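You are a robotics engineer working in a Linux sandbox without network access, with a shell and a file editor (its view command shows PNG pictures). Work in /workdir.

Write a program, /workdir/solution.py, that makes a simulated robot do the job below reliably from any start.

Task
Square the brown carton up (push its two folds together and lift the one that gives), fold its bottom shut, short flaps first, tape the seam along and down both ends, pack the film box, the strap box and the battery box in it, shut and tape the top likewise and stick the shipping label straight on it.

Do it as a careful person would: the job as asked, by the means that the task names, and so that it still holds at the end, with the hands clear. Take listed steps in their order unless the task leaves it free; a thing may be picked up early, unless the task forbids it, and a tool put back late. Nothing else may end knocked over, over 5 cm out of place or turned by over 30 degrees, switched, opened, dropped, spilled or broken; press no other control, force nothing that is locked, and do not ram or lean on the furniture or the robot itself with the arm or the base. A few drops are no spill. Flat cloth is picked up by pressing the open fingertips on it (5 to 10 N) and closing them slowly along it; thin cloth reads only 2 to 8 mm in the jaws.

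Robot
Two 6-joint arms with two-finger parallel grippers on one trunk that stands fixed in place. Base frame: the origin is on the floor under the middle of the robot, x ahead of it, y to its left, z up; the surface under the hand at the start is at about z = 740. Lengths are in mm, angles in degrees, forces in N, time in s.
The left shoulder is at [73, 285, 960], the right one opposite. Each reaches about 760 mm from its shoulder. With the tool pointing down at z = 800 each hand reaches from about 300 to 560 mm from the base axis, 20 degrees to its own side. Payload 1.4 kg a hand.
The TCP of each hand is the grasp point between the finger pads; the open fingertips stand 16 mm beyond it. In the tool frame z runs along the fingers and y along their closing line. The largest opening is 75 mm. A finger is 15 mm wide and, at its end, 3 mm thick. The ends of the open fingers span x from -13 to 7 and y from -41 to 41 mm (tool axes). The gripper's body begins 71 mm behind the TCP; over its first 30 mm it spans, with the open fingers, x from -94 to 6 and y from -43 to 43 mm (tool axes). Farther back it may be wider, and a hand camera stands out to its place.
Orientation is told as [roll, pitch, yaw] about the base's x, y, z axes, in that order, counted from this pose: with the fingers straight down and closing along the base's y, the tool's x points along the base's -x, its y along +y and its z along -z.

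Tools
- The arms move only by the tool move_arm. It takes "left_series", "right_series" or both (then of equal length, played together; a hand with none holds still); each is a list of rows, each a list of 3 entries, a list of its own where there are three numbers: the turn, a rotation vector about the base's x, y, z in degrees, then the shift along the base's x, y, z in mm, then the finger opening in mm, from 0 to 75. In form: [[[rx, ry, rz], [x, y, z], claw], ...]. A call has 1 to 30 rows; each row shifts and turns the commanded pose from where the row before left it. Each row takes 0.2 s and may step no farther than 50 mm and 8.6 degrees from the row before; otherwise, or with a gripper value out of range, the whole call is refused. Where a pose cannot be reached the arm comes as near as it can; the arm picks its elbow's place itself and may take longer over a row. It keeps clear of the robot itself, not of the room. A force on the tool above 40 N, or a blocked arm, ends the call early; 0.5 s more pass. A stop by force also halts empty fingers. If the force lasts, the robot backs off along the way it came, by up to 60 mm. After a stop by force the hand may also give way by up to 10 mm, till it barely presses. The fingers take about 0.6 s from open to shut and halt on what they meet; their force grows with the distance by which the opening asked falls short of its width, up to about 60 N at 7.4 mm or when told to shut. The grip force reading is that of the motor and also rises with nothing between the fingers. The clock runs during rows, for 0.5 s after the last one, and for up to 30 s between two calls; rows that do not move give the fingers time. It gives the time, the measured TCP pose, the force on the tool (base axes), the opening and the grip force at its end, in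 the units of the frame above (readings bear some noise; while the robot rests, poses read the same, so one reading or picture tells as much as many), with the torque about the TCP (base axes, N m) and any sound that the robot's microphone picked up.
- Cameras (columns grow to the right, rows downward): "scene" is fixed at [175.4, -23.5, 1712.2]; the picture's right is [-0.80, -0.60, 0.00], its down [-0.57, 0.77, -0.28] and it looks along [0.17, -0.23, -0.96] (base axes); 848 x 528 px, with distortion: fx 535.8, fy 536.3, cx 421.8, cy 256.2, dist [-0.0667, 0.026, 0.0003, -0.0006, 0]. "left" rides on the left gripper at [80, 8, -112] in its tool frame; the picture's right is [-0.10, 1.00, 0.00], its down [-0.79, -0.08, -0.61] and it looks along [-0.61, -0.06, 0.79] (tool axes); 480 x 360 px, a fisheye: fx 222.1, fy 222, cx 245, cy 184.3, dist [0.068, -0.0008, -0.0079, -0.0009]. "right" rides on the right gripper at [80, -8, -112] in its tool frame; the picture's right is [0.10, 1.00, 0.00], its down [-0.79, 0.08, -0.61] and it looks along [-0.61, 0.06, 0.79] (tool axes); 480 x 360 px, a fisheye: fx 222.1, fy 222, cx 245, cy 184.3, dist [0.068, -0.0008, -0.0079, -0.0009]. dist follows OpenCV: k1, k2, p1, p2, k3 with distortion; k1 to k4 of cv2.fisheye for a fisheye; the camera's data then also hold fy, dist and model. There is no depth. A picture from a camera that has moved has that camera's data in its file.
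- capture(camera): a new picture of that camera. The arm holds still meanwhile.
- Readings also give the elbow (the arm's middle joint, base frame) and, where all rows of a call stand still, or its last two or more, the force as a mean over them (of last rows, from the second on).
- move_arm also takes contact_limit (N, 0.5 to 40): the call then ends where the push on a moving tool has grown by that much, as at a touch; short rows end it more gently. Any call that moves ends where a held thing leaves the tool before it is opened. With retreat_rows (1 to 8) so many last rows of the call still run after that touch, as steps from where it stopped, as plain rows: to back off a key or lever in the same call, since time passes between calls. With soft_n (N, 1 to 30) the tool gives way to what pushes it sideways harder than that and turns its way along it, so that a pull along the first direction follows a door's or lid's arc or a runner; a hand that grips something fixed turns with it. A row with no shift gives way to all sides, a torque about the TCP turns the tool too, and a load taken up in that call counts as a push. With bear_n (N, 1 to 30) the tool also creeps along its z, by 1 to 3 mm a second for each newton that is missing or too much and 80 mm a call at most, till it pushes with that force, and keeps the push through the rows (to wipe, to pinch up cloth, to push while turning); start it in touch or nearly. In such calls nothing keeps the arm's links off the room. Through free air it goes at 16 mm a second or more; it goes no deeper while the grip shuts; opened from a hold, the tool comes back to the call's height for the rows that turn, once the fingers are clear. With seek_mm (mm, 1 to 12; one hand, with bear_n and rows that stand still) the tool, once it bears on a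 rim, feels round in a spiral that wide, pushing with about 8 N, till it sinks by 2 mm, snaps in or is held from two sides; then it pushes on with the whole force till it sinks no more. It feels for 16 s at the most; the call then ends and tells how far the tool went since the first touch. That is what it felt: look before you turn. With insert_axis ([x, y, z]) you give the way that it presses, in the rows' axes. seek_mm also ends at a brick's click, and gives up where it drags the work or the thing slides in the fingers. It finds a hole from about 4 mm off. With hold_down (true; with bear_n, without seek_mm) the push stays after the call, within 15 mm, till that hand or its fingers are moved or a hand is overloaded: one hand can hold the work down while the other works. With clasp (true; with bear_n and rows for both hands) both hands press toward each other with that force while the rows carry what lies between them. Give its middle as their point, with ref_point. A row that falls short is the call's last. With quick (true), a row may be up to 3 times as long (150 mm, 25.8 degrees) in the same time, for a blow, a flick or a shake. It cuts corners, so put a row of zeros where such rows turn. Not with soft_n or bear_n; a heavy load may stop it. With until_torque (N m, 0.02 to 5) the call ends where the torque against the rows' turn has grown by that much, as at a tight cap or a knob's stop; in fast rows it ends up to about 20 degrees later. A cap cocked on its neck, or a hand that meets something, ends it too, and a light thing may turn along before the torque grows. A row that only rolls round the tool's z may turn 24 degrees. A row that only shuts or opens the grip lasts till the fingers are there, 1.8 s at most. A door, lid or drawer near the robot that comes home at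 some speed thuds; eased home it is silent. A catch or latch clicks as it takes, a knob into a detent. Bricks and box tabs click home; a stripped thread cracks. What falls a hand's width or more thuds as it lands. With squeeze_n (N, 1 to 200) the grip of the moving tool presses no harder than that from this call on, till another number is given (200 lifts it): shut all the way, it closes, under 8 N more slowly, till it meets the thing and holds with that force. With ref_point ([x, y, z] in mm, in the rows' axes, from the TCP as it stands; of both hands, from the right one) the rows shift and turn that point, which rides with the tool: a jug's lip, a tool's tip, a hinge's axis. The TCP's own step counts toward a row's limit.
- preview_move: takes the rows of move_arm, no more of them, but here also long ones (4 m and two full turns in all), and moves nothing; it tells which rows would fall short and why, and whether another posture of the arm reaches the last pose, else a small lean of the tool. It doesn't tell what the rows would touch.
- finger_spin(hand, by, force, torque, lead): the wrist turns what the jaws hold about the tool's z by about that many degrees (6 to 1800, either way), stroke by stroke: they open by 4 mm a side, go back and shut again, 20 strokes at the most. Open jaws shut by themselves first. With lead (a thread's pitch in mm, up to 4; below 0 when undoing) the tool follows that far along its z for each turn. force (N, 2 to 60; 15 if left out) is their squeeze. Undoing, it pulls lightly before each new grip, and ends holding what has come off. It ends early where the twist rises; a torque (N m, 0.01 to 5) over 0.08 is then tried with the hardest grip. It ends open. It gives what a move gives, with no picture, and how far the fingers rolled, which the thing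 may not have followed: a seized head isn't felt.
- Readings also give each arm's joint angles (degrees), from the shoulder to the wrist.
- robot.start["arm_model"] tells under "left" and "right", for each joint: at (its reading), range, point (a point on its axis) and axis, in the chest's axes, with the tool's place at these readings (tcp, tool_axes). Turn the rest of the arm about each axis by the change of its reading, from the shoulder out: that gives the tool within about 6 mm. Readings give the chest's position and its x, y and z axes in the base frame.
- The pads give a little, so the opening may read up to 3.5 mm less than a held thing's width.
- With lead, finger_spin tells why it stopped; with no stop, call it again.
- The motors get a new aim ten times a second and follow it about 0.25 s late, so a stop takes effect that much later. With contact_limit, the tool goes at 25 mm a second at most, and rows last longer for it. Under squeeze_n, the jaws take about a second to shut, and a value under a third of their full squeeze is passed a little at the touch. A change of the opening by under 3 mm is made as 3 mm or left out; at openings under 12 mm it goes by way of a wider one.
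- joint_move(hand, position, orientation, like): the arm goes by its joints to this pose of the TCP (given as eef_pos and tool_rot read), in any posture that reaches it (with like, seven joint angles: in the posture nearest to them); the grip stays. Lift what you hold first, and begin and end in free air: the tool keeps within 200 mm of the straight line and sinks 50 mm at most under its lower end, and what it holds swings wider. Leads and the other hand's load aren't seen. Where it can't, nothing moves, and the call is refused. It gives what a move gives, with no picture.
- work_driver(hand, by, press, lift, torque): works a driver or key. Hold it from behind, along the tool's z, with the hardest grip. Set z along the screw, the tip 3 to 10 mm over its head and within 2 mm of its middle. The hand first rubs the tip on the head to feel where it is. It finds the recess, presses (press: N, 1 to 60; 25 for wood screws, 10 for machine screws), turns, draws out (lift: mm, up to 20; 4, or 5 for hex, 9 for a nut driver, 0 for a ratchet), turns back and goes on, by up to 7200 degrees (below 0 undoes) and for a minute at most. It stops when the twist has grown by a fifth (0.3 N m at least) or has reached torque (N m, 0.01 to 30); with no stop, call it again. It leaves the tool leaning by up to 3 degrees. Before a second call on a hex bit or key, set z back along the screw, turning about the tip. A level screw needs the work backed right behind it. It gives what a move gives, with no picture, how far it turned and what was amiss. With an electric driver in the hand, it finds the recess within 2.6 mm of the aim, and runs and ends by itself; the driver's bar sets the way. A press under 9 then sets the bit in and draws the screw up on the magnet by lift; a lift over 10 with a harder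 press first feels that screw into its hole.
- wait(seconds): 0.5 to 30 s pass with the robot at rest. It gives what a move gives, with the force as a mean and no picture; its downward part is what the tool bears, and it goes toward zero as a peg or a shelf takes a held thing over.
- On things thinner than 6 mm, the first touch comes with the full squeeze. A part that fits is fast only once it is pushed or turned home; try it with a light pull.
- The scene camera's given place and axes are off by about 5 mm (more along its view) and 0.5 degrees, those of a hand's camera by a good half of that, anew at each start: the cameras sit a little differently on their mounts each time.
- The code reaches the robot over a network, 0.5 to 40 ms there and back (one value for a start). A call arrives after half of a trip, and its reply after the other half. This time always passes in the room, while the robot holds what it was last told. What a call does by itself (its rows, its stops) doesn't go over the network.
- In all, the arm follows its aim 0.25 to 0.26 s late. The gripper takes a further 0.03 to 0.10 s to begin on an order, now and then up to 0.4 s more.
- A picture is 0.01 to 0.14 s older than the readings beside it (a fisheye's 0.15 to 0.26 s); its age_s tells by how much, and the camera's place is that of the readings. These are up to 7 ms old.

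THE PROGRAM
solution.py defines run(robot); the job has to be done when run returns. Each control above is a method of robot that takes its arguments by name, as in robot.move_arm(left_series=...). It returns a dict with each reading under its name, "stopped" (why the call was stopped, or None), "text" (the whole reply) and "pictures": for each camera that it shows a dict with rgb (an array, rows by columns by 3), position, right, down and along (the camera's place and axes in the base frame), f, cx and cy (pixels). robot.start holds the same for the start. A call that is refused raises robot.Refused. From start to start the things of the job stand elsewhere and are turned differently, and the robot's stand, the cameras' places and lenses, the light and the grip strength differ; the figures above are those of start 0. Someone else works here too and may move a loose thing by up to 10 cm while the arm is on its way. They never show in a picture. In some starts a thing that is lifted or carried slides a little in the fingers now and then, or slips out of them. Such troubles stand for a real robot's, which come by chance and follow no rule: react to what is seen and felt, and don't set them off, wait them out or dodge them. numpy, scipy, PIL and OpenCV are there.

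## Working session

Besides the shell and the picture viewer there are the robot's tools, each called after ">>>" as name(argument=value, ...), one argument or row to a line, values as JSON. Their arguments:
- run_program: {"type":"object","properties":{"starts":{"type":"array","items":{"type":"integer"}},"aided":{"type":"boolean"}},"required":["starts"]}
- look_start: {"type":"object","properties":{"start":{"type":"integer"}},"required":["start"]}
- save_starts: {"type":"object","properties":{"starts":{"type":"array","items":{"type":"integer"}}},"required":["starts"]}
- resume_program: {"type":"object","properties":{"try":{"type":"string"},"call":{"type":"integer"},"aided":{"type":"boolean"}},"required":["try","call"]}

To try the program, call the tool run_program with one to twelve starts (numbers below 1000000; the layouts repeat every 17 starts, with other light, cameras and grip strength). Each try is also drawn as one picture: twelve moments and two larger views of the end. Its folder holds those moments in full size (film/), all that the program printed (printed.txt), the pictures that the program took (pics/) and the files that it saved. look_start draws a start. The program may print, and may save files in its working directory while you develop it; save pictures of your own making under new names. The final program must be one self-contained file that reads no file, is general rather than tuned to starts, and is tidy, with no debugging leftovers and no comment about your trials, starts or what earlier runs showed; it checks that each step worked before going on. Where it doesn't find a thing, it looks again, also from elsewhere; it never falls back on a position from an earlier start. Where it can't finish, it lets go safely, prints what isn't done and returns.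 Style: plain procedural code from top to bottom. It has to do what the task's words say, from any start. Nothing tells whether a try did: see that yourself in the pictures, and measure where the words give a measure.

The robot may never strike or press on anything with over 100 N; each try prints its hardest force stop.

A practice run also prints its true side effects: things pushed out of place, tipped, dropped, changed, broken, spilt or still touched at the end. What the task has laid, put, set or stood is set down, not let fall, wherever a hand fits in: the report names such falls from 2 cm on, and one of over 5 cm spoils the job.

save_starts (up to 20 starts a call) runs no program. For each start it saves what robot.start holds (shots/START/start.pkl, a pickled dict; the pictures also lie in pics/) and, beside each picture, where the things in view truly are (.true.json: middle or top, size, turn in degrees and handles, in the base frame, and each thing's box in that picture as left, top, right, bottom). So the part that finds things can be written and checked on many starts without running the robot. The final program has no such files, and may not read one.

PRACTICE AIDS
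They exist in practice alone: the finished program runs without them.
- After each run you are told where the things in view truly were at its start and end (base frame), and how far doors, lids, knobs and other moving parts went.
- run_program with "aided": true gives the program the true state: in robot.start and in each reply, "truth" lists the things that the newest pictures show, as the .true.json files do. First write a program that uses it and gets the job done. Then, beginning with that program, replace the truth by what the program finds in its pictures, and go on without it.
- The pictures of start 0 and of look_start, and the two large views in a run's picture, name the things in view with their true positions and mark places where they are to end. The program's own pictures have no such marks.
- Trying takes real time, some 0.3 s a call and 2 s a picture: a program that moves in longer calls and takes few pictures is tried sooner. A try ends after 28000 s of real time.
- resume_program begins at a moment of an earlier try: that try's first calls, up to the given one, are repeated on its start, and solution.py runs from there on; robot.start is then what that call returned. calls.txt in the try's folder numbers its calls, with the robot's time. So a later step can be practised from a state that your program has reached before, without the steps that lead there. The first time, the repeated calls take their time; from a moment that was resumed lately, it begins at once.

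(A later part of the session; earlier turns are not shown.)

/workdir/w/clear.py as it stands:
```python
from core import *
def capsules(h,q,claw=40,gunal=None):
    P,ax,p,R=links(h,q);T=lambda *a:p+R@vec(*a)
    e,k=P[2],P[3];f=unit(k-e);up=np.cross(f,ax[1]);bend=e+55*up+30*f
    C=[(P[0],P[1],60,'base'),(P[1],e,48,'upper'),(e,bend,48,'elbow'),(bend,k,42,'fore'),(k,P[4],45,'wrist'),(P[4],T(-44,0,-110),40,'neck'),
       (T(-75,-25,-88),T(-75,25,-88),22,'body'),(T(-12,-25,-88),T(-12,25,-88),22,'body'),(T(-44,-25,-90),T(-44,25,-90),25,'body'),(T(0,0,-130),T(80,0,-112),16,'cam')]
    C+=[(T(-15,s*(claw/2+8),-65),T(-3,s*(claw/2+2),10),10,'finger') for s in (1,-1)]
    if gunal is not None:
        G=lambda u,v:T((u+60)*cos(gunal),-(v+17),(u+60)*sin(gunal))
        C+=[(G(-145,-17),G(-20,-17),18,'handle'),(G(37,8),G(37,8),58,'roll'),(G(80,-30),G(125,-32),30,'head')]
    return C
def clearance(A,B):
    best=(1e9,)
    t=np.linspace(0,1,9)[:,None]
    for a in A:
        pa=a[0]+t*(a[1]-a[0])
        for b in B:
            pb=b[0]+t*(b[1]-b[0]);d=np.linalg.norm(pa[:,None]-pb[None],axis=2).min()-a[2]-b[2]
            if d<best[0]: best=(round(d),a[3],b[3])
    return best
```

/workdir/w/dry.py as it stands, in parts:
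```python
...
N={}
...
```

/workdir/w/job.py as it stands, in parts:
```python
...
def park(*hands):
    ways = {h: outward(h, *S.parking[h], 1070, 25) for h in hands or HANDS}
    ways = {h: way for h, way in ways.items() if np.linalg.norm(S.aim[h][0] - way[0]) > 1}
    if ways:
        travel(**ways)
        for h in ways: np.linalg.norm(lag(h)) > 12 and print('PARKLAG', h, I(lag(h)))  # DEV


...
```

```bash
cd /workdir/w; sed -n 401,900p job.py
```

```text
def fold_long_flap(flap, side):
    """Takes a long flap by its corner and rolls it down. It springs back by less than half the way."""
    see_standing()
    approach(left=at_long_flap(S.carton, side, S.flaps[flap], 60, claw=60))
    move(speed=15, rest=1, left=at_long_flap(S.carton, side, S.flaps[flap]))
    grip(3, left=0)
    check(holds('left', 1, 7), 'it is not in the fingers')
    for angle in (35, 55, 68, 80):
        if angle > S.flaps[flap] and np.linalg.norm(lag('left')) < 14:
            move(speed=15, turn=5, left=at_long_flap(S.carton, side, angle, down=2 + angle / 25))
            S.flaps[flap] = 0.57 * angle
    show('left'); shot('down')  # DEV
    folded = np.linalg.norm(lag('left')) < 14
    if folded:
        wait(6)
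    move(speed=15, turn=5, left=at_long_flap(S.carton, side, S.flaps[flap] + 4, down=1))
    grip(2, left=25)
    move(speed=20, left=at_long_flap(S.carton, side, S.flaps[flap] + 4, 60))
    check(folded, 'it jams')


# ------------------------------------------------------------------ taping
GUN_LEAN = 15


def gun_point(along, left):
    """A point of the gun, in the axes of the hand that holds it."""
    return vec((along + 60) * cos(GUN_LEAN), -(left + 17), (along + 60) * sin(GUN_LEAN))


def at_handle(place, up=0, claw=None):
    u = Rz(place[2])[:, 0]
    return at(frame_of(place, 769 + up)(-60, -17, 0), frame(u * sin(GUN_LEAN) - UP * cos(GUN_LEAN), x=u), claw=claw)


def over_gun(place, claw=None):
    p, R = at_handle(place, 120)[:2]
    inward = Rz(azimuth('right', p)) @ vec(-10, 0, 0)
    ways = [at(p + k * inward, R, claw=claw) for k in range(5)]
    return next((way for way in ways if margin('right', way) > 4), ways[-1])


def gun_reach(place):
    return min(margin('right', at_handle(place, up)) for up in (0, 70))


def swivelled(place):
    """The gun's place once the closing jaws have turned it about its handle as far as the wrist needs."""
    handle = frame_of(place)(-60, -17, 0)
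    places = [vec(*(handle - Rz(yaw) @ vec(-60, -17, 0))[:2], yaw) for yaw in place[2] + np.arange(16)]
    return next((p for p in places if gun_reach(p) > 1.5), max(places, key=gun_reach))


def handy(place):
    """The nearest place toward the right arm's base at which the gun is in easy reach."""
    places = [place - Rz(azimuth('right', place)) @ vec(inward, 0, 0) for inward in range(0, 140, 10)]
    return next((p for p in places if gun_reach(swivelled(p)) > 1.5 and np.hypot(*(p[:2] - (60, -300))) < 570), place)


def shift_gun(goal):
    """Sets the gun down at the goal, with the hand the other way round, which reaches farther."""
    def way(place, up=0, claw=None):
        return eased('right', at(frame_of(place, 769 + up)(-50, -17, 0), rpy(0, -5, place[2]), claw=claw), place[2])

    def in_place():
        find('tape gun')
        return (abs(S.things['tape gun'] - goal) < (15, 15, 10)).all()

    if not in_place():
        travel(right=way(S.things['tape gun'], 110, 75))
        check(still_there('right', 'tape gun'), 'the tape gun has moved')
        move(speed=15, rest=1, right=way(S.things['tape gun']))
        grip(4, right=0)
        move(speed=10, turn=3, rest=2, right=[way(S.things['tape gun'], 10), way(goal, 10), way(goal)])
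        grip(3, right=60)
        move(speed=20, right=way(goal, 120))
        check(in_place(), 'the tape gun lies askew')
    S.gun_astray = False


def take_gun():
    before = S.things['tape gun']
    travel(right=over_gun(swivelled(before), 75))
    if not still_there('right', 'tape gun'):
        S.gun_home, S.gun_astray = S.gun_home + S.things['tape gun'] - before, True
        raise Trouble('the tape gun has been moved')
    place = S.things['tape gun'] = swivelled(S.things['tape gun'])
    move(speed=15, rest=1, right=[at_handle(place, 50), at_handle(place)])
    grip(4, right=0)
    grip(3, right=0)
    show('right')  # DEV
    S.gun_astray = True
    check(holds('right', 18, 27), 'the tape gun is not in the fingers')
    S.load['right'] = (5, gun_point(18, -3))


def put_gun_down():
    place = S.things['tape gun']
    check(holds('right', 18, 27), 'the tape gun has slipped out')
    move(swing=True, right=over_gun(place))
    move(speed=15, rest=1, right=[at_handle(place, 60), at_handle(place, 12)])
    S.load['right'] = None
    move(speed=8, rest=1, right=at_handle(place))
    grip(3, right=60)
    move(speed=20, right=[at_handle(place, 60), over_gun(place)])


def at_roller(place, y, up, slope, push=0, down=0):
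    """The gun's roller on the line of the seam; at slope 90 its handle points straight up."""
    t = Rz(place[2])[:, 1]
    u, v = -cos(slope) * t - sin(slope) * UP, cos(slope) * UP - sin(slope) * t
    R = frame(u * sin(GUN_LEAN) - np.cross(u, v) * cos(GUN_LEAN), x=u)
    return at(frame_of(place, S.hinge + 2)(0, y, up), R, gun_point(138, -48), push * t - down * UP)


def on_ridge(place, up, down=0, claw=75):
    """The open left fingers astride the long flaps."""
    way = tip(frame_of(place, S.hinge + 2)(0, 75, up), rpy(0, -46, place[2] - 78), -down * UP, claw)
    return eased('left', way, place[2] - 78)


def brace(place, push=0, out=0, up=0):
    """The shut left fingers against the left wall, where they take up the roller's push."""
    p = frame_of(place, S.hinge - 18)(0, 114 + out, up)
    return tip(p, rpy(0, -60, place[2] - 90), Rz(place[2]) @ vec(0, -push, 0), 0)


def roller_place():
    p, R = pose('right')
    return (p + R @ gun_point(138, -48) - frame_of(S.carton, S.hinge + 2)(0, 0, 0)) @ Rz(S.carton[2])


def unwound():
    return ' '.join(S.heard).count('rip')


def roll(*stages, braced=False):
    ways = dict(right=[at_roller(S.carton, *stage) for stage in stages])
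    if braced:
        ways['left'] = [brace(S.carton, stage[3]) for stage in stages]
    move(speed=8, rest=1, **ways)
    print(' roller', I(roller_place()), I(S.reply['right_wrist_force']), width('right'), unwound(), 'left', I(lag('left')), round(np.linalg.norm(S.sent['right'][0] - read_pose('right')[0])))  # DEV


def roll_along_seam():
    """Rolls the tape on past the middle of the seam, and pulls it off against the blade."""
    check(roller_place()[2] > 0, 'the roller has missed the top')
    before = unwound()
    roll((35, 12.5, 90, 1, 6))
    shot('taped')  # DEV
    check(unwound() > before + 1, 'the tape does not stick on the seam')
    check('snap' not in ' '.join(S.heard), 'the tape has torn')
    move(speed=12, right=[at_roller(S.carton, 35, 14, 118, 0, 3), at_roller(S.carton, 20, 60, 120), at_roller(S.carton, -150, 110, 105)])
    print('heard', S.heard)  # DEV


def tack_seam():
    """While the left hand holds the long flaps down, joins them with a first strip."""
    place, S.heard = S.carton, []
    approach(left=on_ridge(place, 75))
    weight = 62 / softness('left', on_ridge(place, 6), UP)
    move(speed=8, rest=2, left=[on_ridge(place, *stage) for stage in ((50,), (25, 5, 70), (6, weight, 62))])
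    show('left'); shot('hold')  # DEV
    move(swing=True, right=at_roller(place, -150, 110, 105))
    move(speed=15, right=at_roller(place, -90, 30, 90))
    roll((-90, 12, 90, 0, 3), (-90, 12, 90, 0, 6.5))
    roll_along_seam()
    move(speed=12, left=[on_ridge(place, 8, 2, 62), on_ridge(place, 75)])


def lay_strip():
    """While the left hand backs the carton, tapes up its right end and on along the seam."""
    place, S.heard = S.carton, []
    approach(left=brace(place, 0, 30, 70))
    move(swing=True, right=at_roller(place, -190, 60, 100))
    move(speed=15, left=brace(place, 0, 20), right=at_roller(place, -150, -40, 108))
    roll(*[(-126, -43, 108, push) for push in (0, 2, 3.5, 5, 6)], braced=True)
    roll((-126, -30, 106, 6, -1))
    z = -30 - roller_place()[2]
    roll((-126, z - 8, 104, 6, -1))
    check(unwound(), 'the tape does not stick on the wall')
    y = roller_place()[1]
    roll((y, z - 6, 102, 1, -1), (y + 1, z + 18, 97, 1, -1), (y + 7, z + 20, 95, 1, -1), braced=True)
    y += 7 + np.clip(y + 24 - roller_place()[1], -8, 20)
    roll((y, z + 20, 92, 1, -1), (y, 12, 90, 1, 3), (y, 12, 90, 1, 6.5))
    roll_along_seam()
    move(speed=15, left=[brace(place, 0, 20), brace(place, 0, 30, 70)])


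def tape_end():
    if S.gun_astray:
        shift_gun(handy(S.gun_home))
    see_standing()
    take_gun()
    try:
        move(speed=15, right=[at_handle(S.things['tape gun'], 60), over_gun(S.things['tape gun'])])
        if S.flaps['near'] < 90:
            tack_seam()
        lay_strip()
    except Trouble:
        if np.linalg.norm(roller_place()) < 200:
            move(speed=12, left=shifted('left', 0), right=[at_roller(S.carton, roller_place()[1] - 15, 60, 105), at_roller(S.carton, -150, 110, 105)])
        raise
    finally:
        put_gun_down()
    S.flaps.update(far=90, near=90)
    S.gun_astray = False


def pushers(place, half, lever, out=0, up=0):
    """A shut hand on the carton's far side and one on its near side, set to turn it clockwise."""
    Z, middle = Rz(place[2]), vec(*place[:2], S.hinge - 33 + up)
    arm = Z @ vec(half + out, -lever, 0)
    ways = [eased('left', tip(middle - arm, rpy(0, -52, place[2] / 9 - 66 - k) @ Rz(k - 45 - place[2] / 2), claw=0)) for k in range(0, 25, 2)]
    return dict(left=next((way for way in ways if off_trunk(way) > 15), ways[-1]),
                right=eased('right', at(middle + arm, Z @ DOWN, (7, 0, 16), claw=0)))


def turn_quarter(done, half, lever):
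    """Turns the carton on by a quarter, from a yaw of about -done."""
    see_standing()
    start, end = S.carton + (0, 0, done), S.work + (0, 0, -90)
    if start[2] > -78:
        approach(**pushers(start, half, lever, 25, 70))
        S.carton = (start + end) / 2 - (0, 0, done)
        move(speed=12, rest=1, **together(pushers(start, half, lever, 25), *[pushers(p, half, lever) for p in np.linspace(start, end, 7)]))
        show(); shot('spun')  # DEV
        move(speed=15, **together(pushers(end, half, lever, 25), pushers(end, half, lever, 25, 80)))
        S.carton = end - (0, 0, done)
        see_standing()
    check(S.carton[2] + done < -78, 'it has not turned')
    S.carton = S.carton + (0, 0, 2 * done)


# ------------------------------------------------------------------ turning it over
def clasp(h, middle, yaw, pitch, dip, out=0, push=0):
    outside = Rz(yaw) @ vec(0, SIDE[h], 0)
    R = Rz(yaw) @ Ry(pitch) @ frame(vec(0, -SIDE[h] * cos(dip), -sin(dip)), x=(-1, 0, 0))
    return tip(middle + (116 + out) * outside, R, -push * outside, 0)


def carry_clasped(path):
    """Both hands clasp the end walls and take the carton through a row of middles, yaws and tilts."""
    hold = {h: max((min(leeway(h, clasp(h, middle, yaw, pitch + tilt, dip, 10)) for middle, yaw, tilt in path[::2]), pitch, dip)
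                   for dip in (35, 45, 55) for pitch in range(-80, -15, 5)) for h in HANDS}
    print('clasp', hold)  # DEV

    def both(middle, yaw, tilt, out=0, push=0):
        return {h: clasp(h, middle, yaw, hold[h][1] + tilt, hold[h][2], out, push) for h in HANDS}

    (middle, yaw, tilt), (end, last_yaw, last_tilt) = path[0], path[-1]
    approach(**both(middle + 60 * UP, yaw, last_tilt / 6, 45))
    move(speed=15, **both(*path[0], 25))
    move(speed=8, rest=2, **together(both(*path[0]), both(*path[0], 0, 7)))
    show(); shot('clasp')  # DEV
    move(speed=10, turn=4, rest=2, **together(*[both(*stage, 0, 7) for stage in path[1:]]))
    show(); shot('carried')  # DEV
    move(speed=8, rest=1, **both(*path[-1], 25))
    move(speed=20, **both(end + 50 * UP, last_yaw, last_tilt * 2 / 3, 60))
    S.carton = vec(*end[:2], last_yaw)


def tilt_over(goal, before, after):
    """Lays the carton on its far side. Its middle is so high above the table before and after. The hands take it
    nearer than its middle, so that its weight helps, tilt it past its balance and roll it on over its edge."""
    places, after, path = np.linspace(S.carton - (32, 0, 0), goal, 9), after + 32, []
    for place, tilt, lift in zip(places, (0, 5, 18, 31, 44, 55, 66, 78, 90), (0, 26, 26, 24, 22, 16, 6, -1, -3)):
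        back = min(tilt / 55, 0.8) * (before * (1 - sin(max(tilt, 50))) + after * cos(max(tilt, 50)))
        path.append((vec(place[0] - back, place[1], TABLE + before * cos(tilt) + after * sin(tilt) + lift), place[2], min(tilt, 72)))
    carry_clasped(path)


def slide_to_work_place():
    see_standing()
    if (abs(S.carton - S.work) > (25, 25, 10)).any():
        carry_clasped([(vec(*place[:2], S.hinge - 50), place[2], 0) for place in np.linspace(S.carton, S.work, 3)])
        see_standing()
        check((abs(S.carton - S.work) < (25, 25, 10)).all(), 'it has not come along')


def lies_on_side():
    """On its side, the half-shut carton shows a plain wall from above: no tape and no opening."""
    see_carton({'lying': lying_carton(90, 55)})
    pic, wall = take('scene'), frame_of(S.carton, 898)(block(range(-110, 41, 2), range(-98, 99, 2), (0,)))
    tones = sample(pic['tones'], project(pic, wall.reshape(76, 99, 3)))
    steps = np.linalg.norm([tones[3:, 3:] - tones[:-3, :-3], tones[3:, :-3] - tones[:-3, 3:]], axis=3).max(0)
    print('   plain', (steps > 0.2).mean().round(3))  # DEV
    if (steps > 0.2).mean() < 0.065:
        return True
    S.carton = S.carton - (35, 0, 0)
    see_standing()
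    return False


def lay_on_side():
    if not lies_on_side():
        tilt_over(S.work + (20, 0, 0), 126, 79)
        check(lies_on_side(), 'it has fallen back')


def set_upright():
    S.hinge, S.flaps = 846, dict(far=0, near=0, short=0)
    if lies_on_side():
        tilt_over(S.work, 79, 55)
        check(not lies_on_side(), 'it has fallen back')
    S.height = 1010
    slide_to_work_place()


def work_place():
    """Where the carton can stand and turn freely, with both hands reaching it."""
    def merit(place):
        ways = [('left', at_short_flap('left', place, -25, 55, 25)), ('left', at_short_flap('left', place, 22, -34, 8)),
                ('left', at_long_flap(place, 1, 0)), ('right', at_roller(place, -150, -40, 108)),
                ('left', clasp('left', vec(*place[:2], 792), 0, 0, 50, 10))]
        reach = min(leeway(h, way) for h, way in ways)
        lying = frame_of(place, TABLE)(block(np.linspace(-125, 100, 6), (-114, 114), (0,)))
        return min(room(vec(*place[:2], TABLE)[None]) - 145, room(lying) - 20, reach, 10) - np.hypot(place[0] - 430, place[1] + 180) / 12

    return max((vec(x, y, 0) for x in range(400, 451, 10) for y in range(-180, -330, -10) if S.edge + 90 < x < max(S.edge + 245, 401)), key=merit)


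# ------------------------------------------------------------------ packing
def at_box(name, place, lean=0, off=0, roll=0, up=0, claw=None):
    """A hand across a box, its camera toward the box's yaw. With lean its fingers point away from there."""
    u = Rz(place[2])[:, 0]
    p = vec(*place[:2], TABLE + BOXES[name][1][2] - 3 + up) + off * u
    return at(p, turned(u * roll) @ frame(-UP * cos(lean) - u * sin(lean), x=u), claw=claw)


def access(h, name, place, *how):
    """The leeway of a hand at a box and on its way up from there."""
    least = leeway(h, at_box(name, place, *how), (name,))
    if least < 3:
        return least - 50
    low = at_box(name, place, *how, 60)
    return min(least, *[leeway(h, at(*between(low, raised(h, low), t)), (name,)) for t in (0, 0.25, 0.5)])


def packing_grip(name, place):
    """The best upright grip of the right hand, as the carton needs it: its leeway, the turn of the box's yaw, and how."""
    off = 22 * (name == 'battery box')
    return max((min(access('right', name, place + (0, 0, turn), 0, off, roll), 30) - abs(roll) / 3, turn, (0, off, roll))
               for turn in (0, 180) for roll in (-12, 0, 12))


def relay(name):
    """A hand, a grip and a free spot with which a box gets into the reach of the packing grip."""
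    size, place = BOXES[name][1], S.things[name]
    outline = block(np.linspace(-0.5, 0.5, 5) * size[0], np.linspace(-0.5, 0.5, 3) * size[1], (0,))
    spots = [vec(x, y, yaw) for x in range(int(max(S.edge + 60, 270)), int(S.edge + 330), 30) for y in range(-480, 181, 30)
             for yaw in range(0, 180, 30) if 250 < np.hypot(x - 60, y + 300) < 545]
    spots = [(packing_grip(name, p)[0], p) for p in spots if room(frame_of(p, TABLE)(outline), but=(name,)) > 22]
    spots = sorted(spots, key=lambda t: -t[0])[:150]
    plans = []
    for h in HANDS:
        grips = [(min(access(h, name, place + (0, 0, turn), lean, off, roll), 25) - abs(lean) / 10 - off / 10 - abs(roll) / 3, turn, lean, off, roll)
                 for turn in (0, 180) for lean in (-30, -15, 0, 15, 30, 40, 50) for off in (0, size[0] / 2 - 18) for roll in (-20, -10, 0, 10, 20)]
        for taking, turn, lean, off, roll in sorted(grips)[-2:]:
            for again, goal in spots if taking > -20 else ():
                for end in (0, 180):
                    merit = min(taking + 5, again, access(h, name, goal + (0, 0, end), lean, off, 0))
                    plans.append((min(merit, 25) - np.linalg.norm((goal - place)[:2]) / 100, h, turn, (lean, off, roll), goal + (0, 0, end)))
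    if not plans:
        raise Trouble('the %s is out of reach' % name)
    return max(plans, key=lambda plan: plan[0])


def pick_box(h, name, turn, how):
    def way(up, claw=None):
        return at_box(name, S.things[name] + (0, 0, turn), *how, up, claw)

    breadth = BOXES[name][1][1]
    travel(**{h: way(70, 75)})
    check(still_there(h, name), 'the %s has moved' % name)
    move(speed=15, rest=1, **{h: [way(35), way(0)]})
    show(h)  # DEV
    grip(3, **{h: breadth - 12})
    check(holds(h, breadth - 6, breadth + 6), 'the %s is not in the fingers' % name)
    S.load[h] = (1.5, vec(0, 0, 15))
    move(speed=15, rest=1, **{h: way(50)})
    show(h)  # DEV


def set_box_down(h, name, goal, lean, off, roll=0):
    def way(up):
        return at_box(name, goal, lean, off, roll, up)

    travel(**{h: way(50)})
    move(speed=12, **{h: way(10)})
    S.load[h] = None
    move(speed=6, rest=1, **{h: way(0)})
    grip(2, **{h: 75})
    move(speed=20, **{h: way(60)})
    S.things[name] = goal


def berth(name):
    """A box's place in the carton and the height of its underside. The two long boxes lie side by side
    on the floor and the small one across them, all clear of the short flaps' sweep."""
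    x, turn, floor = {'film box': (39, 90, 748), 'strap box': (-39, 90, 748), 'battery box': (-11, 0, 788)}[name]
    return vec(*frame_of(S.carton)(x, 0, 0)[:2], S.carton[2] + turn), floor


def put_in(name):
    size, W, Z = BOXES[name][1], frame_of(S.carton), Rz(S.carton[2])
    top = berth(name)[1] + size[2]
    if name == 'battery box':
        ways = [at(W(x, 2, z), Z @ DOWN) for x, z in ((-38, 975), (-38, 845), (-33, top + 10), (-33, top - 3))]
    else:
        side = 1 if name == 'film box' else -1
        stages = (0, -12, 975, 0), (18, -12, 880, 6), (30, -8, 838, 10), (33, -3, 820, 10), (33, -3, top + 15, 10), (33, -3, top + 3, 10)
        ways = [at(W(side * x, y, z), Z @ Ry(-side * roll) @ rpy(0, 0, 90)) for x, y, z, roll in stages]
    ways[0] = eased('right', ways[0])
    approach(right=ways[0])
    move(speed=10, right=ways[1:-1])
    S.load['right'] = None
    move(speed=6, rest=1, right=ways[-1])
    show('right'); shot('in')  # DEV
    check(lag('right')[2] < 16, 'the %s does not go down' % name)
    grip(2, right=size[1] + 8)
    move(speed=15, right=ways[-2::-1])


def is_packed(name):
    travel(right=eased('right', at(frame_of(S.carton)(0, -12, 1010), rpy(0, 0, S.carton[2] + 90))))
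    pic, (place, floor) = glance('right'), berth(name)
    found, quality = locate(pic, box_shape(name, floor), place, 40, 18)
    versus(name, found, quality, pic); print('   berth', I(place))  # DEV
    return quality > 0.4


def fetch_box(names):
    """Takes whichever of these boxes is the handiest in the packing grip. Tells its name and how it was taken."""
    for _ in range(3):
        find(*names)
        (merit, turn, how), name = max((packing_grip(name, S.things[name]), name) for name in names)
        if merit >= 8:
            print(' direct', name, round(merit), turn, how)  # DEV
            pick_box('right', name, turn, how)
            return name, turn, how
        merit, h, turn, how, goal = relay(name)
        print(' relay', name, round(merit), h, turn, how, goal)  # DEV
        pick_box(h, name, turn, how)
        set_box_down(h, name, goal, *how[:2])
    raise Trouble('the %s cannot be brought into reach' % name)


def pack(*names):
    see_standing()
    S.things['carton'] = S.carton
    if not (S.fetched and is_packed(S.fetched)):
        name, turn, how = fetch_box([name for name in names if name in S.things])
        S.fetched = name
        try:
            put_in(name)
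        except Trouble:
            if holds('right', BOXES[name][1][1] - 6, BOXES[name][1][1] + 6):
                set_box_down('right', name, S.things[name] + (0, 0, turn), *how)
            raise
        check(is_packed(name), 'the %s is not to be seen in the carton' % name)
    del S.things[S.fetched], S.things['carton']
    S.fetched, S.work = None, work_place()


# ------------------------------------------------------------------ the label, and tidying up
def at_label(place, z, roll, along, up, slope, claw=None):
    """The left fingers above and below a label that lies at place and height z, so far along it."""
    return tip(frame_of(place, z)(along, 0, up), rpy(0, slope - 90, place[2]) @ Rz(roll), claw=claw)


def label_goal():
    return vec(*frame_of(S.carton)(32, 0, 0)[:2], S.carton[2] - 90)


def fetch_label():
    """Pinches the end of the label that stands out of the feeder and peels it off."""
    def way(roll, slope, along, up, claw=None):
        return at_label(S.things['label'], 815, roll, along, up, slope, claw)

    def merit(how):
        ways = [way(*how, -42, 0), way(*how, -120, 45), at_label(label_goal(), 848, how[0], -38, 12, 20)]
        return min(*[leeway('left', way, ('label',)) for way in ways], 15) - how[1] / 5

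    find('label')
    how = max(((roll, slope) for roll in (90, -90) for slope in (15, 22, 30, 38)), key=merit)
    print('label', how, round(merit(how)))  # DEV
    travel(left=way(*how, -95, 45, 40))
    check(still_there('left', 'label'), 'the label has moved')
    move(speed=10, rest=2, left=[way(*how, -75, 6), way(*how, -42, 0)])
    show('left'); shot('label', 130, c=vec(*S.things['label'][:2], 815))  # DEV
    grip(3, left=0)
    move(speed=8, left=[way(*how, -80, 10), way(*how, -120, 45)])
    move(speed=15, left=way(*how, -120, 140))
    show('left')  # DEV
    park()
    check(spot(take('scene'), 'label', S.things['label'], 12, 6)[1] < 0.5, 'it is still on the feeder')
    S.label_roll = how[0]
```

```bash
cd /workdir/w; sed -n 901,1100p job.py; cat mk.sh sum.sh st.sh dry4.sh build.py; cat dry.py; cat dbg.py
```

```text
def see_label(near, rise, slope):
    """Looks along the label from the right hand. Its left end is so high above the carton."""
    travel(right=eased('right', at(frame_of(S.carton)(32, -70, 1010), rpy(0, 0, S.carton[2] + 90), claw=75)))
    sheet = np.array([(x * cos(slope), y, 846 + rise - (x + 57) * sin(slope)) for x in (-57, 57) for y in (-38, 38)])
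    pic = glance('right')
    place, quality = locate(pic, [('white', [sheet])], near, 40, 24)
    versus('label', place, quality, pic); print('   goal', I(near)); crop(pic, vec(*near[:2], 850), 130, 'lab', overlay(pic, [('white', [sheet])], place))  # DEV
    check(quality > 0.3, 'the label is not to be seen')
    return place


def lay_label():
    """Lowers the label on the carton, pins its free end with the right hand and draws the left one off."""
    def way(along, up):
        return at_label(aim, 848, S.label_roll, along, up, 20)

    see_standing()
    aim = goal = label_goal()
    approach(left=way(-38, 65))
    seen = see_label(goal, 74, 20)
    if abs(goal[2] - seen[2]) > 3 or abs(goal[0] - seen[0]) > 6:
        aim = goal + (goal - seen) * (1, 0, 0.8)
    move(speed=6, rest=1, left=[way(-32, 35), way(-38, 12)])
    pin, R = frame_of(goal, 848)(35, 0, 0), rpy(0, -15, 20)
    travel(right=tip(pin + 40 * UP, R, claw=0))
    move(speed=8, rest=2, right=[tip(pin, R), tip(pin, R, -5 * UP)])
    S.label_roll, off = None, [way(-83, 20), way(-100, 85)]
    grip(3, left=14)
    move(speed=8, left=off[0])
    move(speed=20, left=off[1])
    show('right'); shot('laid', 130)  # DEV
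    move(speed=12, right=[tip(pin, R), tip(pin + 40 * UP, R)])


def press_label():
    see_standing()
    place, R = see_label(label_goal(), 0, 0), rpy(0, -15, 20)
    travel(right=tip(frame_of(place, 890)(0, 0, 0), R, claw=0))
    for along, across in ((0, 0), (-42, 22), (-42, -22), (42, -22), (42, 22)):
        p = frame_of(place, 848)(along, across, 0)
        move(speed=12, rest=1, right=[tip(p + 20 * UP, R), tip(p, R), tip(p, R, -5 * UP)])
        move(speed=12, right=[tip(p, R), tip(p + 20 * UP, R)])
    check((abs(see_label(place, 0, 0) - label_goal()) < (15, 40, 8)).all(), 'it lies askew')


def straighten_gun():
    shift_gun(S.gun_home)


# ------------------------------------------------------------------ the job
def shutting(end):
    return [('fold the short %s flaps' % end, fold_short_flaps),
            ('fold the far %s flap' % end, fold_long_flap, 'far', 1),
            ('fold the near %s flap' % end, fold_long_flap, 'near', -1),
            ('tape one end of the %s' % end, tape_end),
            ('turn the carton crosswise', turn_quarter, 0, 79, 88),
            ('turn its other end to the tape gun', turn_quarter, 90, 114, 54),
            ('tape the other end of the %s' % end, tape_end)]


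STEPS = [('calibrate the cameras', survey),
         ('find the things', find_things),
         ('square the carton up', square_up),
         ('stand it bottom up', stand_up),
         *shutting('bottom'),
         ('lay the carton on its side', lay_on_side),
         ('set it upright', set_upright),
         ('pack the first long box', pack, 'film box', 'strap box'),
         ('pack the second long box', pack, 'film box', 'strap box'),
         ('pack the battery box', pack, 'battery box'),
         ('slide the carton to where it can be shut', slide_to_work_place),
         *shutting('top'),
         ('put the tape gun straight', straighten_gun),
         ('take the label', fetch_label),
         ('lay it on the carton', lay_label),
         ('press it down straight', press_label)]


def let_go():
    """Opens the hands that are down at the work, draws them back and parks the arms."""
    for _ in range(3):
        with suppress(Trouble, S.robot.Refused):
            for h in HANDS:
                S.load[h] = None
                if S.aim[h][0][2] < S.height - 5 and not (h == 'left' and S.label_roll):
                    move(rest=2, options=dict(squeeze_n=200), **{h: shifted(h, 0, min(width(h) + 20, 75))})
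                    move(speed=15, **{h: eased(h, shifted(h, 15 * UP - 45 * S.aim[h][1][:, 2]))})
            return park()


def run(robot):
    start_arms(robot)
    S.teal, S.things, S.carton = {}, {}, vec(430, -160, 0)
    S.fetched, S.label_roll, S.gun_astray = None, None, True
    for number, (what, step, *arguments) in enumerate(STEPS):
        if skip(number): continue  # DEV
        for attempt in range(4):
            try:
                step(*arguments)
                break
            except (Trouble, robot.Refused) as trouble:
                print('Trying to %s: %s.' % (what, trouble))
                let_go()
                if D.once: return  # DEV
        else:
            print('Not done: %s.' % '; '.join(step[0] for step in STEPS[number:]))
            return
    park()
    if D.last < 27: return  # DEV
    print('The carton is packed, taped and labelled.')
#!/bin/bash
# mk.sh LAST [shots]: development solution.py that runs w/job.py up to step LAST
cat > /workdir/solution.py <<X
import sys; sys.path.insert(0,'/workdir/w')
import job,dbg
def run(robot): dbg.begin(job,robot,${1:-99},${2:-True},${3:-False})
X
#!/bin/bash
# sum.sh N : troubles of the last N runs
for d in $(ls -d /workdir/runs/*|tail -${1:-1}); do echo "$(basename $d): $(awk '/^== step/{s=$3" @"$5} /^(Trying|Not done|STOP|PARKLAG|END|The carton|Traceback| relay|   bare)/{print " ["s"] "$0}' $d/log.txt | sed -E 's/Trying to [^:]*: /! /; s/ \(hand on something outside\)//; s/the arm was //' | cut -c1-${W:-110} | uniq -c | sed -E 's/^ *1 //' | head -${N:-16})"; done
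#!/bin/bash
# st.sh RUN FROM TO : log of these steps
awk -v a=$2 -v b=${3:-$2} '/^== step/{s=$3} s>=a&&s<=b' /workdir/runs/$1*/log.txt | sed -E 's/np.float64//g; s/ (ba|fr|le|ri)wa=[-0-9]+//g; s/(ba|fr|le|ri)bofl/\1B/g; s/(ba|fr|le|ri)tofl/\1T/g; s/Trying to [^:]*: /! /; s/ see carton//' | grep -v -E "${X:-zzz}" | cut -c1-${W:-120} | head -${N:-40}
#!/bin/bash
# dry4.sh "a b" "c d": two dry runs side by side
sed 's#/tmp/dry#/tmp/dry2#g' dry.py > dry2.py
python3 dry.py $1 > /tmp/d1.txt 2>&1 & python3 dry2.py $2 > /tmp/d2.txt 2>&1; wait; cat /tmp/d1.txt /tmp/d2.txt
"""core + see + job -> /workdir/final.py (self-contained)"""
import re,sys
out=[]
for f in ('core.py','see.py','job.py'):
    out.append('\n'.join(l for l in open('/workdir/w/'+f).read().split('\n') if '# DEV' not in l).strip('\n'))
s='\n\n\n'.join(out)+'\n'
open(sys.argv[1] if sys.argv[1:] else '/workdir/w/final.py','w').write(s)
print(len(s.split('\n')),'lines; longest',max(map(len,s.split('\n'))))
"""dry run of job.py on an ideal robot with ideal sight. usage: dry.py [layouts]"""
import sys,os,io,pickle;sys.path.insert(0,'/workdir/w')
import job,dbg,core;from job import *
from lib import R2rpy
from lay import L
from clear import capsules,clearance
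import traceback
os.makedirs('/tmp/dry',exist_ok=True);os.chdir('/tmp/dry')
GUN=pickle.load(open('/workdir/w/gun.pkl','rb'))
class Robot:
    Refused=ValueError
    def __init__(s,k): s.start=pickle.load(open(f'/workdir/shots/{k}/start.pkl','rb'));s.r=dict(s.start);s.P={h:(np.array(s.r[h+'_eef_pos']),rpy(*s.r[h+'_tool_rot'])) for h in HANDS}
    def rep(s): return dict(s.r,stopped=None,text='heard: rip')
    def move_arm(s,**k):
        for h in HANDS:
            if h+'_series' in k:
                rows=k[h+'_series'];assert 0<len(rows)<=30
                for a,b,c in rows: assert np.linalg.norm(a)<=8.6*(3 if k.get('quick') else 1) and np.linalg.norm(b)<=50*(3 if k.get('quick') else 1) and 0<=c<=75,(a,b,c)
                p,R=S.aim[h][:2];q=ik(h,p,R)[0];s.r[h+'_eef_pos']=p.tolist();s.r[h+'_tool_rot']=R2rpy(R).tolist();s.r[h+'_width']=rows[-1][2];s.r[h+'_joint angles']=np.insert(q,2,0).tolist()
        for i in range(len(rows)):
            for h in HANDS:
                if h+'_series' in k: a,b,c=k[h+'_series'][i];s.P[h]=(s.P[h][0]+b,turned(a)@s.P[h][1])
            for h in HANDS:
                c=s.P[h][0]+s.P[h][1]@vec(80,0,-112)
                if h+'_series' in k and c[0]<197 and abs(c[1])<330 and c[2]<1000:
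                    f=[f for f in traceback.extract_stack() if f.filename.endswith('job.py')][-1];print('GAP',f.name+':'+str(f.lineno)+h[0],round(c[0])-200,'trunk',f'{c[1]:.0f},{c[2]:.0f}')
            if np.linalg.norm(s.P['left'][0]-s.P['right'][0])<450 and (i%2 or i==len(rows)-1):
                g=clearance(*[capsules(h,ik(h,*s.P[h])[0],S.claw[h]) for h in HANDS])
                if g[0]<int(os.environ.get('G',45)):
                    f=[f for f in traceback.extract_stack() if f.filename.endswith('job.py')][-1];print('GAP',f.name+':'+str(f.lineno),*g)
        for h in HANDS:
            d=np.linalg.norm(s.P[h][0]-S.aim[h][0])
            if h+'_series' in k and len(rows)<30 and d>int(os.environ.get('LAG',999)):
                f=[f for f in traceback.extract_stack() if f.filename.endswith('job.py')][-1];print('GAP',f.name+':'+str(f.lineno)+h[0],-round(d),'lag','')
        s.r['time']+=.5+.2*len(rows);return s.rep()
    def wait(s,seconds): s.r['time']+=seconds;return s.rep()
def survey():
    T=L[K];c=T['brown carton inside'];S.errors={};S.parking={h:(100*SIDE[h],260) for h in HANDS}
    S.carton=np.r_[(vec(*c['top'])+Rz(c['yaw']+90)@vec(45,0,0))[:2],c['yaw']+90];S.edge=GUN[K][0]-214
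    S.things={n:vec(*T[n]['centre'][:2],T[n]['yaw']) for n in BOXES};S.things['tape gun']=vec(*GUN[K],10)
    t=T['shipping label'];S.things['label']=vec(*t['centre'][:2],t['yaw']+90);park();S.gun_home=S.things['tape gun']
def see_carton(shapes):
    park();f=sys._getframe(1);n=f.f_code.co_name
    if n=='square_up': return 90 if N.get(('fold',K)) else 0
    if len(shapes)==2: N[n]=N.get(n,-1)+1;return list(shapes)[N[n]%2]
    return list(shapes)[0]
N={}
job.STEPS[0]=('',survey);job.STEPS[1]=('',park);job.see_carton=see_carton;job.find=lambda *n:(park(),n==('tape gun',) and S.things.update({'tape gun':S.gun_home}) if S.claw['right']==60 and N.setdefault('g',[]).append(1) is None and len(N['g'])%2==0 else 0);job.still_there=lambda h,n:True;job.show=lambda *a:0
_f=job.fold_over;job.fold_over=lambda p:(_f(p),N.update({('fold',K):1}))
job.see_label=lambda near,*a:(travel(right=eased('right', at(frame_of(S.carton)(32, -70, 1010), rpy(0, 0, S.carton[2] + 90), claw=75))),near)[1];job.take=lambda c:0;job.spot=lambda *a:(0,0)
job.approach=travel;job.is_packed=lambda n:True;import itertools;C=itertools.count(2,2);job.unwound=lambda:next(C)
for n in ('holds','label_lies'): setattr(job,n,lambda *a,**k:True)
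dbg.D.dry=True;out=sys.stdout
for K in map(int,sys.argv[1:]) if sys.argv[1:] else range(17):
    try: dbg.begin(job,Robot(K))
    finally: sys.stdout=out
    step='';o=[];cnt={};G={}
    for l in open('log.txt'):
        l=l.strip()
        if l.startswith('=='): step=l.split()[2]
        elif l.startswith('UNREACH'):
            k=(step,l.split()[1]);cnt[k]=cnt.get(k,0)+1
            if cnt[k]==1: o.append('\n     '+step+l[7:])
        elif l.startswith('GAP'):
            w=l.split();k=(step,w[1]);G[k]=min(G.get(k,(99,)),(int(w[2]),w[3],w[-1]))
        elif not l.startswith(tuple(os.environ.get('X','heard,clasp,direct,relay,END,roller,The').split(','))): o.append(l[:90])
    print(K,*o[:int(os.environ.get('N',14))],*[f'\n     GAP {k[0]} {k[1]} {g[0]} {g[1]}/{g[2]}' for k,g in G.items() if int(k[0])<17 or int(k[0])>23 or not os.environ.get('B')])
"""development hooks: logging against the truth, pictures, saved states for resuming"""
from see import *
import pickle,os,sys,time
np.set_printoptions(precision=1,suppress=True,linewidth=200)
ST='/workdir/w/st3/';os.makedirs(ST,exist_ok=True)
class D: once=False;first=0;last=99;calls=0;k=0;truth={};dry=False;shots=True;robot=None;key=None;pics=[]
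def I(a): return '['+' '.join(str(int(round(x))) for x in a)+']'
class Counted:
    def __init__(s,r): s.r=r;s.start=r.start;s.Refused=r.Refused
    def __getattr__(s,n):
        def call(**k):
            D.calls+=1;r=getattr(s.r,n)(**k)
            if n=='capture' and 'truth' in r: D.truth={t['name']:t for t in r['truth']}
            return r
        return call
def begin(job,robot,last=99,shots=True,once=False):
    D.once=once
    sys.stdout=open('log.txt','w',buffering=1)
    D.first,D.last,D.calls,D.k,D.state,D.shots,D.pics=0,last,0,0,None,shots,[];S.keep=lambda p:D.pics.append({k:v for k,v in p.items() if k!='tones'}|dict(truth=D.truth,call=D.calls,teal=S.teal[p['camera']]))
    r=robot.start
    if r['time']>0:
        key=np.array([r['time'],r['left_eef_pos'][0],r['right_eef_pos'][1]])
        d,_,f=min((np.abs((np.array([float(x) for x in f[:-4].split('_')])-key)*[2,1,1]).max(),-os.path.getmtime(ST+f),f) for f in os.listdir(ST))
        assert d<3,('no state',d)
        D.first,D.calls,D.state=pickle.load(open(ST+f,'rb'))
    try: job.run(Counted(robot))
    finally:
        if not D.dry: pickle.dump(dict(pics=D.pics,errors=S.errors),open('D.pkl','wb'))
        print('END t',S.reply['time'],'calls',D.calls)
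def skip(n):
    if n<D.first or n>D.last+1: return True
    if n==D.first and D.state: S.__dict__.update(D.state)
    r=S.reply
    if not D.dry: pickle.dump((n,D.calls,{k:v for k,v in S.__dict__.items() if k not in('robot','reply','keep')}),open(ST+'%s_%s_%s.pkl'%(r['time'],r['left_eef_pos'][0],r['right_eef_pos'][1]),'wb'))
    print('== step',n,'call',D.calls,'t',r['time']);return n>D.last
def show(*hs):
    for h in hs or HANDS:
        p,R=pose(h);a=S.aim[h]
        print(f" {h[0]} tip{I(p+16*R[:,2])} err{I(p+16*R[:,2]-a[0]-16*a[1][:,2])}{I(turn_of(R@a[1].T))} F{I(S.reply[h+'_wrist_force'])} w{width(h)}")
def crop(pic,c,r,name,im=None):
    u,v=project(pic,c);k=int(r*pic['f']/np.linalg.norm(c-pic['position']))
    im=cv2.getRectSubPix(np.ascontiguousarray(pic['rgb'][:,:,::-1]) if im is None else im,(2*k,2*k),(float(u),float(v)))
    D.k+=1;cv2.imwrite(f's{D.k:02d}_{name}.png',cv2.resize(im,(400,400),interpolation=cv2.INTER_CUBIC))
def ang():
    s=''
    for n,t in sorted(D.truth.items()):
        if 'now' in t and abs(t['now'])>1: s+=' '+''.join(w[:2] for w in n.split()[2:])+f"={t['now']:.0f}"
    t=D.truth.get('brown carton');return s+(f" {I(t['centre'])} {t['yaw']} {t['tilt']}" if t else '')
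def shot(name,r=250,cam='scene',c=None):
    if D.dry or not D.shots: return
    pic=take(cam);print('   ',name,ang())
    if cam=='scene': crop(pic,vec(*S.carton[:2],850) if c is None else c,r,name)
    else: D.k+=1;cv2.imwrite(f's{D.k:02d}_{name}.png',cv2.resize(pic['rgb'][:,:,::-1],(400,300),interpolation=cv2.INTER_AREA))
def overlay(pic,shape,place,im=None,col=(0,255,255)):
    im=pic['rgb'][:,:,::-1].copy() if im is None else im
    for c,solids in shape:
        for s in solids: cv2.polylines(im,[cv2.convexHull((project(pic,frame_of(place)(s))*16).astype(np.int32))],True,col,1,cv2.LINE_AA,4)
    return im
def versus(name,place,quality,pic,key=None,shapes=None):
    if place is None: print('  see',name,'nothing');return
    t=D.truth.get({'label':'shipping label','tape gun':'red tape gun'}.get(name,name))
    if name=='carton':
        tr=ang()
        if D.shots and key!=0: crop(pic,vec(*place[:2],850),250,'see',overlay(pic,shapes[key],place))
    else: tr=f"true {I(t.get('centre',t.get('top')))} {t['yaw']}" if t else ''
    print(f"  see {name} {pic['camera']} {I(place)} q{quality:.2f} {key if key is not None else ''}",tr)
```

```bash
cd /workdir/w; python3 - <<'E'
s=open('dry.py').read()
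if 'lies_on_side' not in s:
    s=s.replace("dbg.D.dry=True","_l=itertools.cycle([False,True,True,False]);job.lies_on_side=lambda:(park(),next(_l))[1]\ndbg.D.dry=True")
    s=s.replace("job.find=lambda *n:(park(),n==('tape gun',) and S.things.update({'tape gun':S.gun_home}) if S.claw['right']==60 and N.setdefault('g',[]).append(1) is None and len(N['g'])%2==0 else 0)","job.find=lambda *n:(park(),n==('tape gun',) and S.claw['right']==60 and S.things.update({'tape gun':sys._getframe(2).f_locals['goal']}) if n==('tape gun',) and sys._getframe(1).f_lineno and N.get('moved') else 0)")
    s=s.replace("job.approach=travel","_s=job.shift_gun\ndef _sg(goal):\n    def fnd(*n):\n        park()\n        if N.get('c'): S.things['tape gun']=goal\n        N['c']=1\n    o=job.find;job.find=fnd;N['c']=0\n    _s(goal);job.find=o\njob.shift_gun=_sg\njob.approach=travel")
open('dry.py','w').write(s)
E
time ./dry4.sh "0 1 2 3 4 5 6 7 8" "9 10 11 12 13 14 15 16" | cut -c1-150 | head -120
```

```text
0 squaring place [ 420. -270.    0.] work place [ 400. -270.    0.] label (90, 22) 11 
     GAP 3 stand_up:342r -20 trunk/-244,999
1 squaring place [ 445. -290.    0.] work place [ 420. -260.    0.] label (-90, 15) 12
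2 squaring place [ 445. -280.    0.] work place [ 420. -250.    0.] label (90, 15) 12
3 squaring place [ 445. -170.    0.] work place [ 430. -180.    0.] label (-90, 15) 12
4 squaring place [ 445. -100.    5.] work place [ 430. -180.    0.] label (90, 22) 9 
     26 left [462. -65. 938.] [  30.   30.  110.  -14.   36. -120.]
5 squaring place [ 445. -230.  -20.] work place [ 400. -260.    0.] label (90, 22) 7 
     26 left [462. -65. 938.] [  30.   30.  110.  -14.   36. -120.]
6 squaring place [ 445. -220.  -10.] work place [ 430. -220.    0.] label (90, 15) 12
7 squaring place [ 445. -130.    0.] work place [ 430. -180.    0.] label (90, 15) 10 
     26 left [462. -65. 938.] [  30.   30.  110.  -14.   36. -120.]
8 squaring place [ 445. -150.    0.] work place [ 430. -180.    0.] label (-90, 22) 11
9 squaring place [ 420. -130.    0.] work place [ 400. -180.    0.] label (90, 38) 7 
     GAP 3 stand_up:342r -24 trunk/-107,995
10 squaring place [ 445. -230.    0.] work place [ 450. -230.    0.] label (-90, 15) 12
11 squaring place [ 445. -130.    0.] work place [ 430. -180.    0.] label (-90, 15) 12
12 squaring place [ 445. -290.    5.] work place [ 420. -290.    0.] label (-90, 15) 12
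13 squaring place [ 445. -270.    0.] work place [ 400. -260.    0.] label (90, 15) 12 
     26 left [462. -75. 938.] [  31.   31.  109.  -15.   37. -119.]
14 squaring place [ 420. -140.    0.] work place [ 400. -180.    0.] label (-90, 38) -5 
     GAP 3 stand_up:342r -20 trunk/-115,997 
     GAP 25 fetch_label:895l -5 trunk/292,943 
     GAP 25 fetch_label:896l -7 trunk/291,999
15 squaring place [ 445. -150.    0.] work place [ 450. -180.    0.] label (-90, 15) 12
16 squaring place [ 445. -130.    0.] work place [ 430. -180.    0.] label (90, 15) 10 
     26 left [462. -65. 938.] [  30.   30.  110.  -14.   36. -120.]
real	2m51.667s
user	4m54.158s
sys	0m0.148s
```

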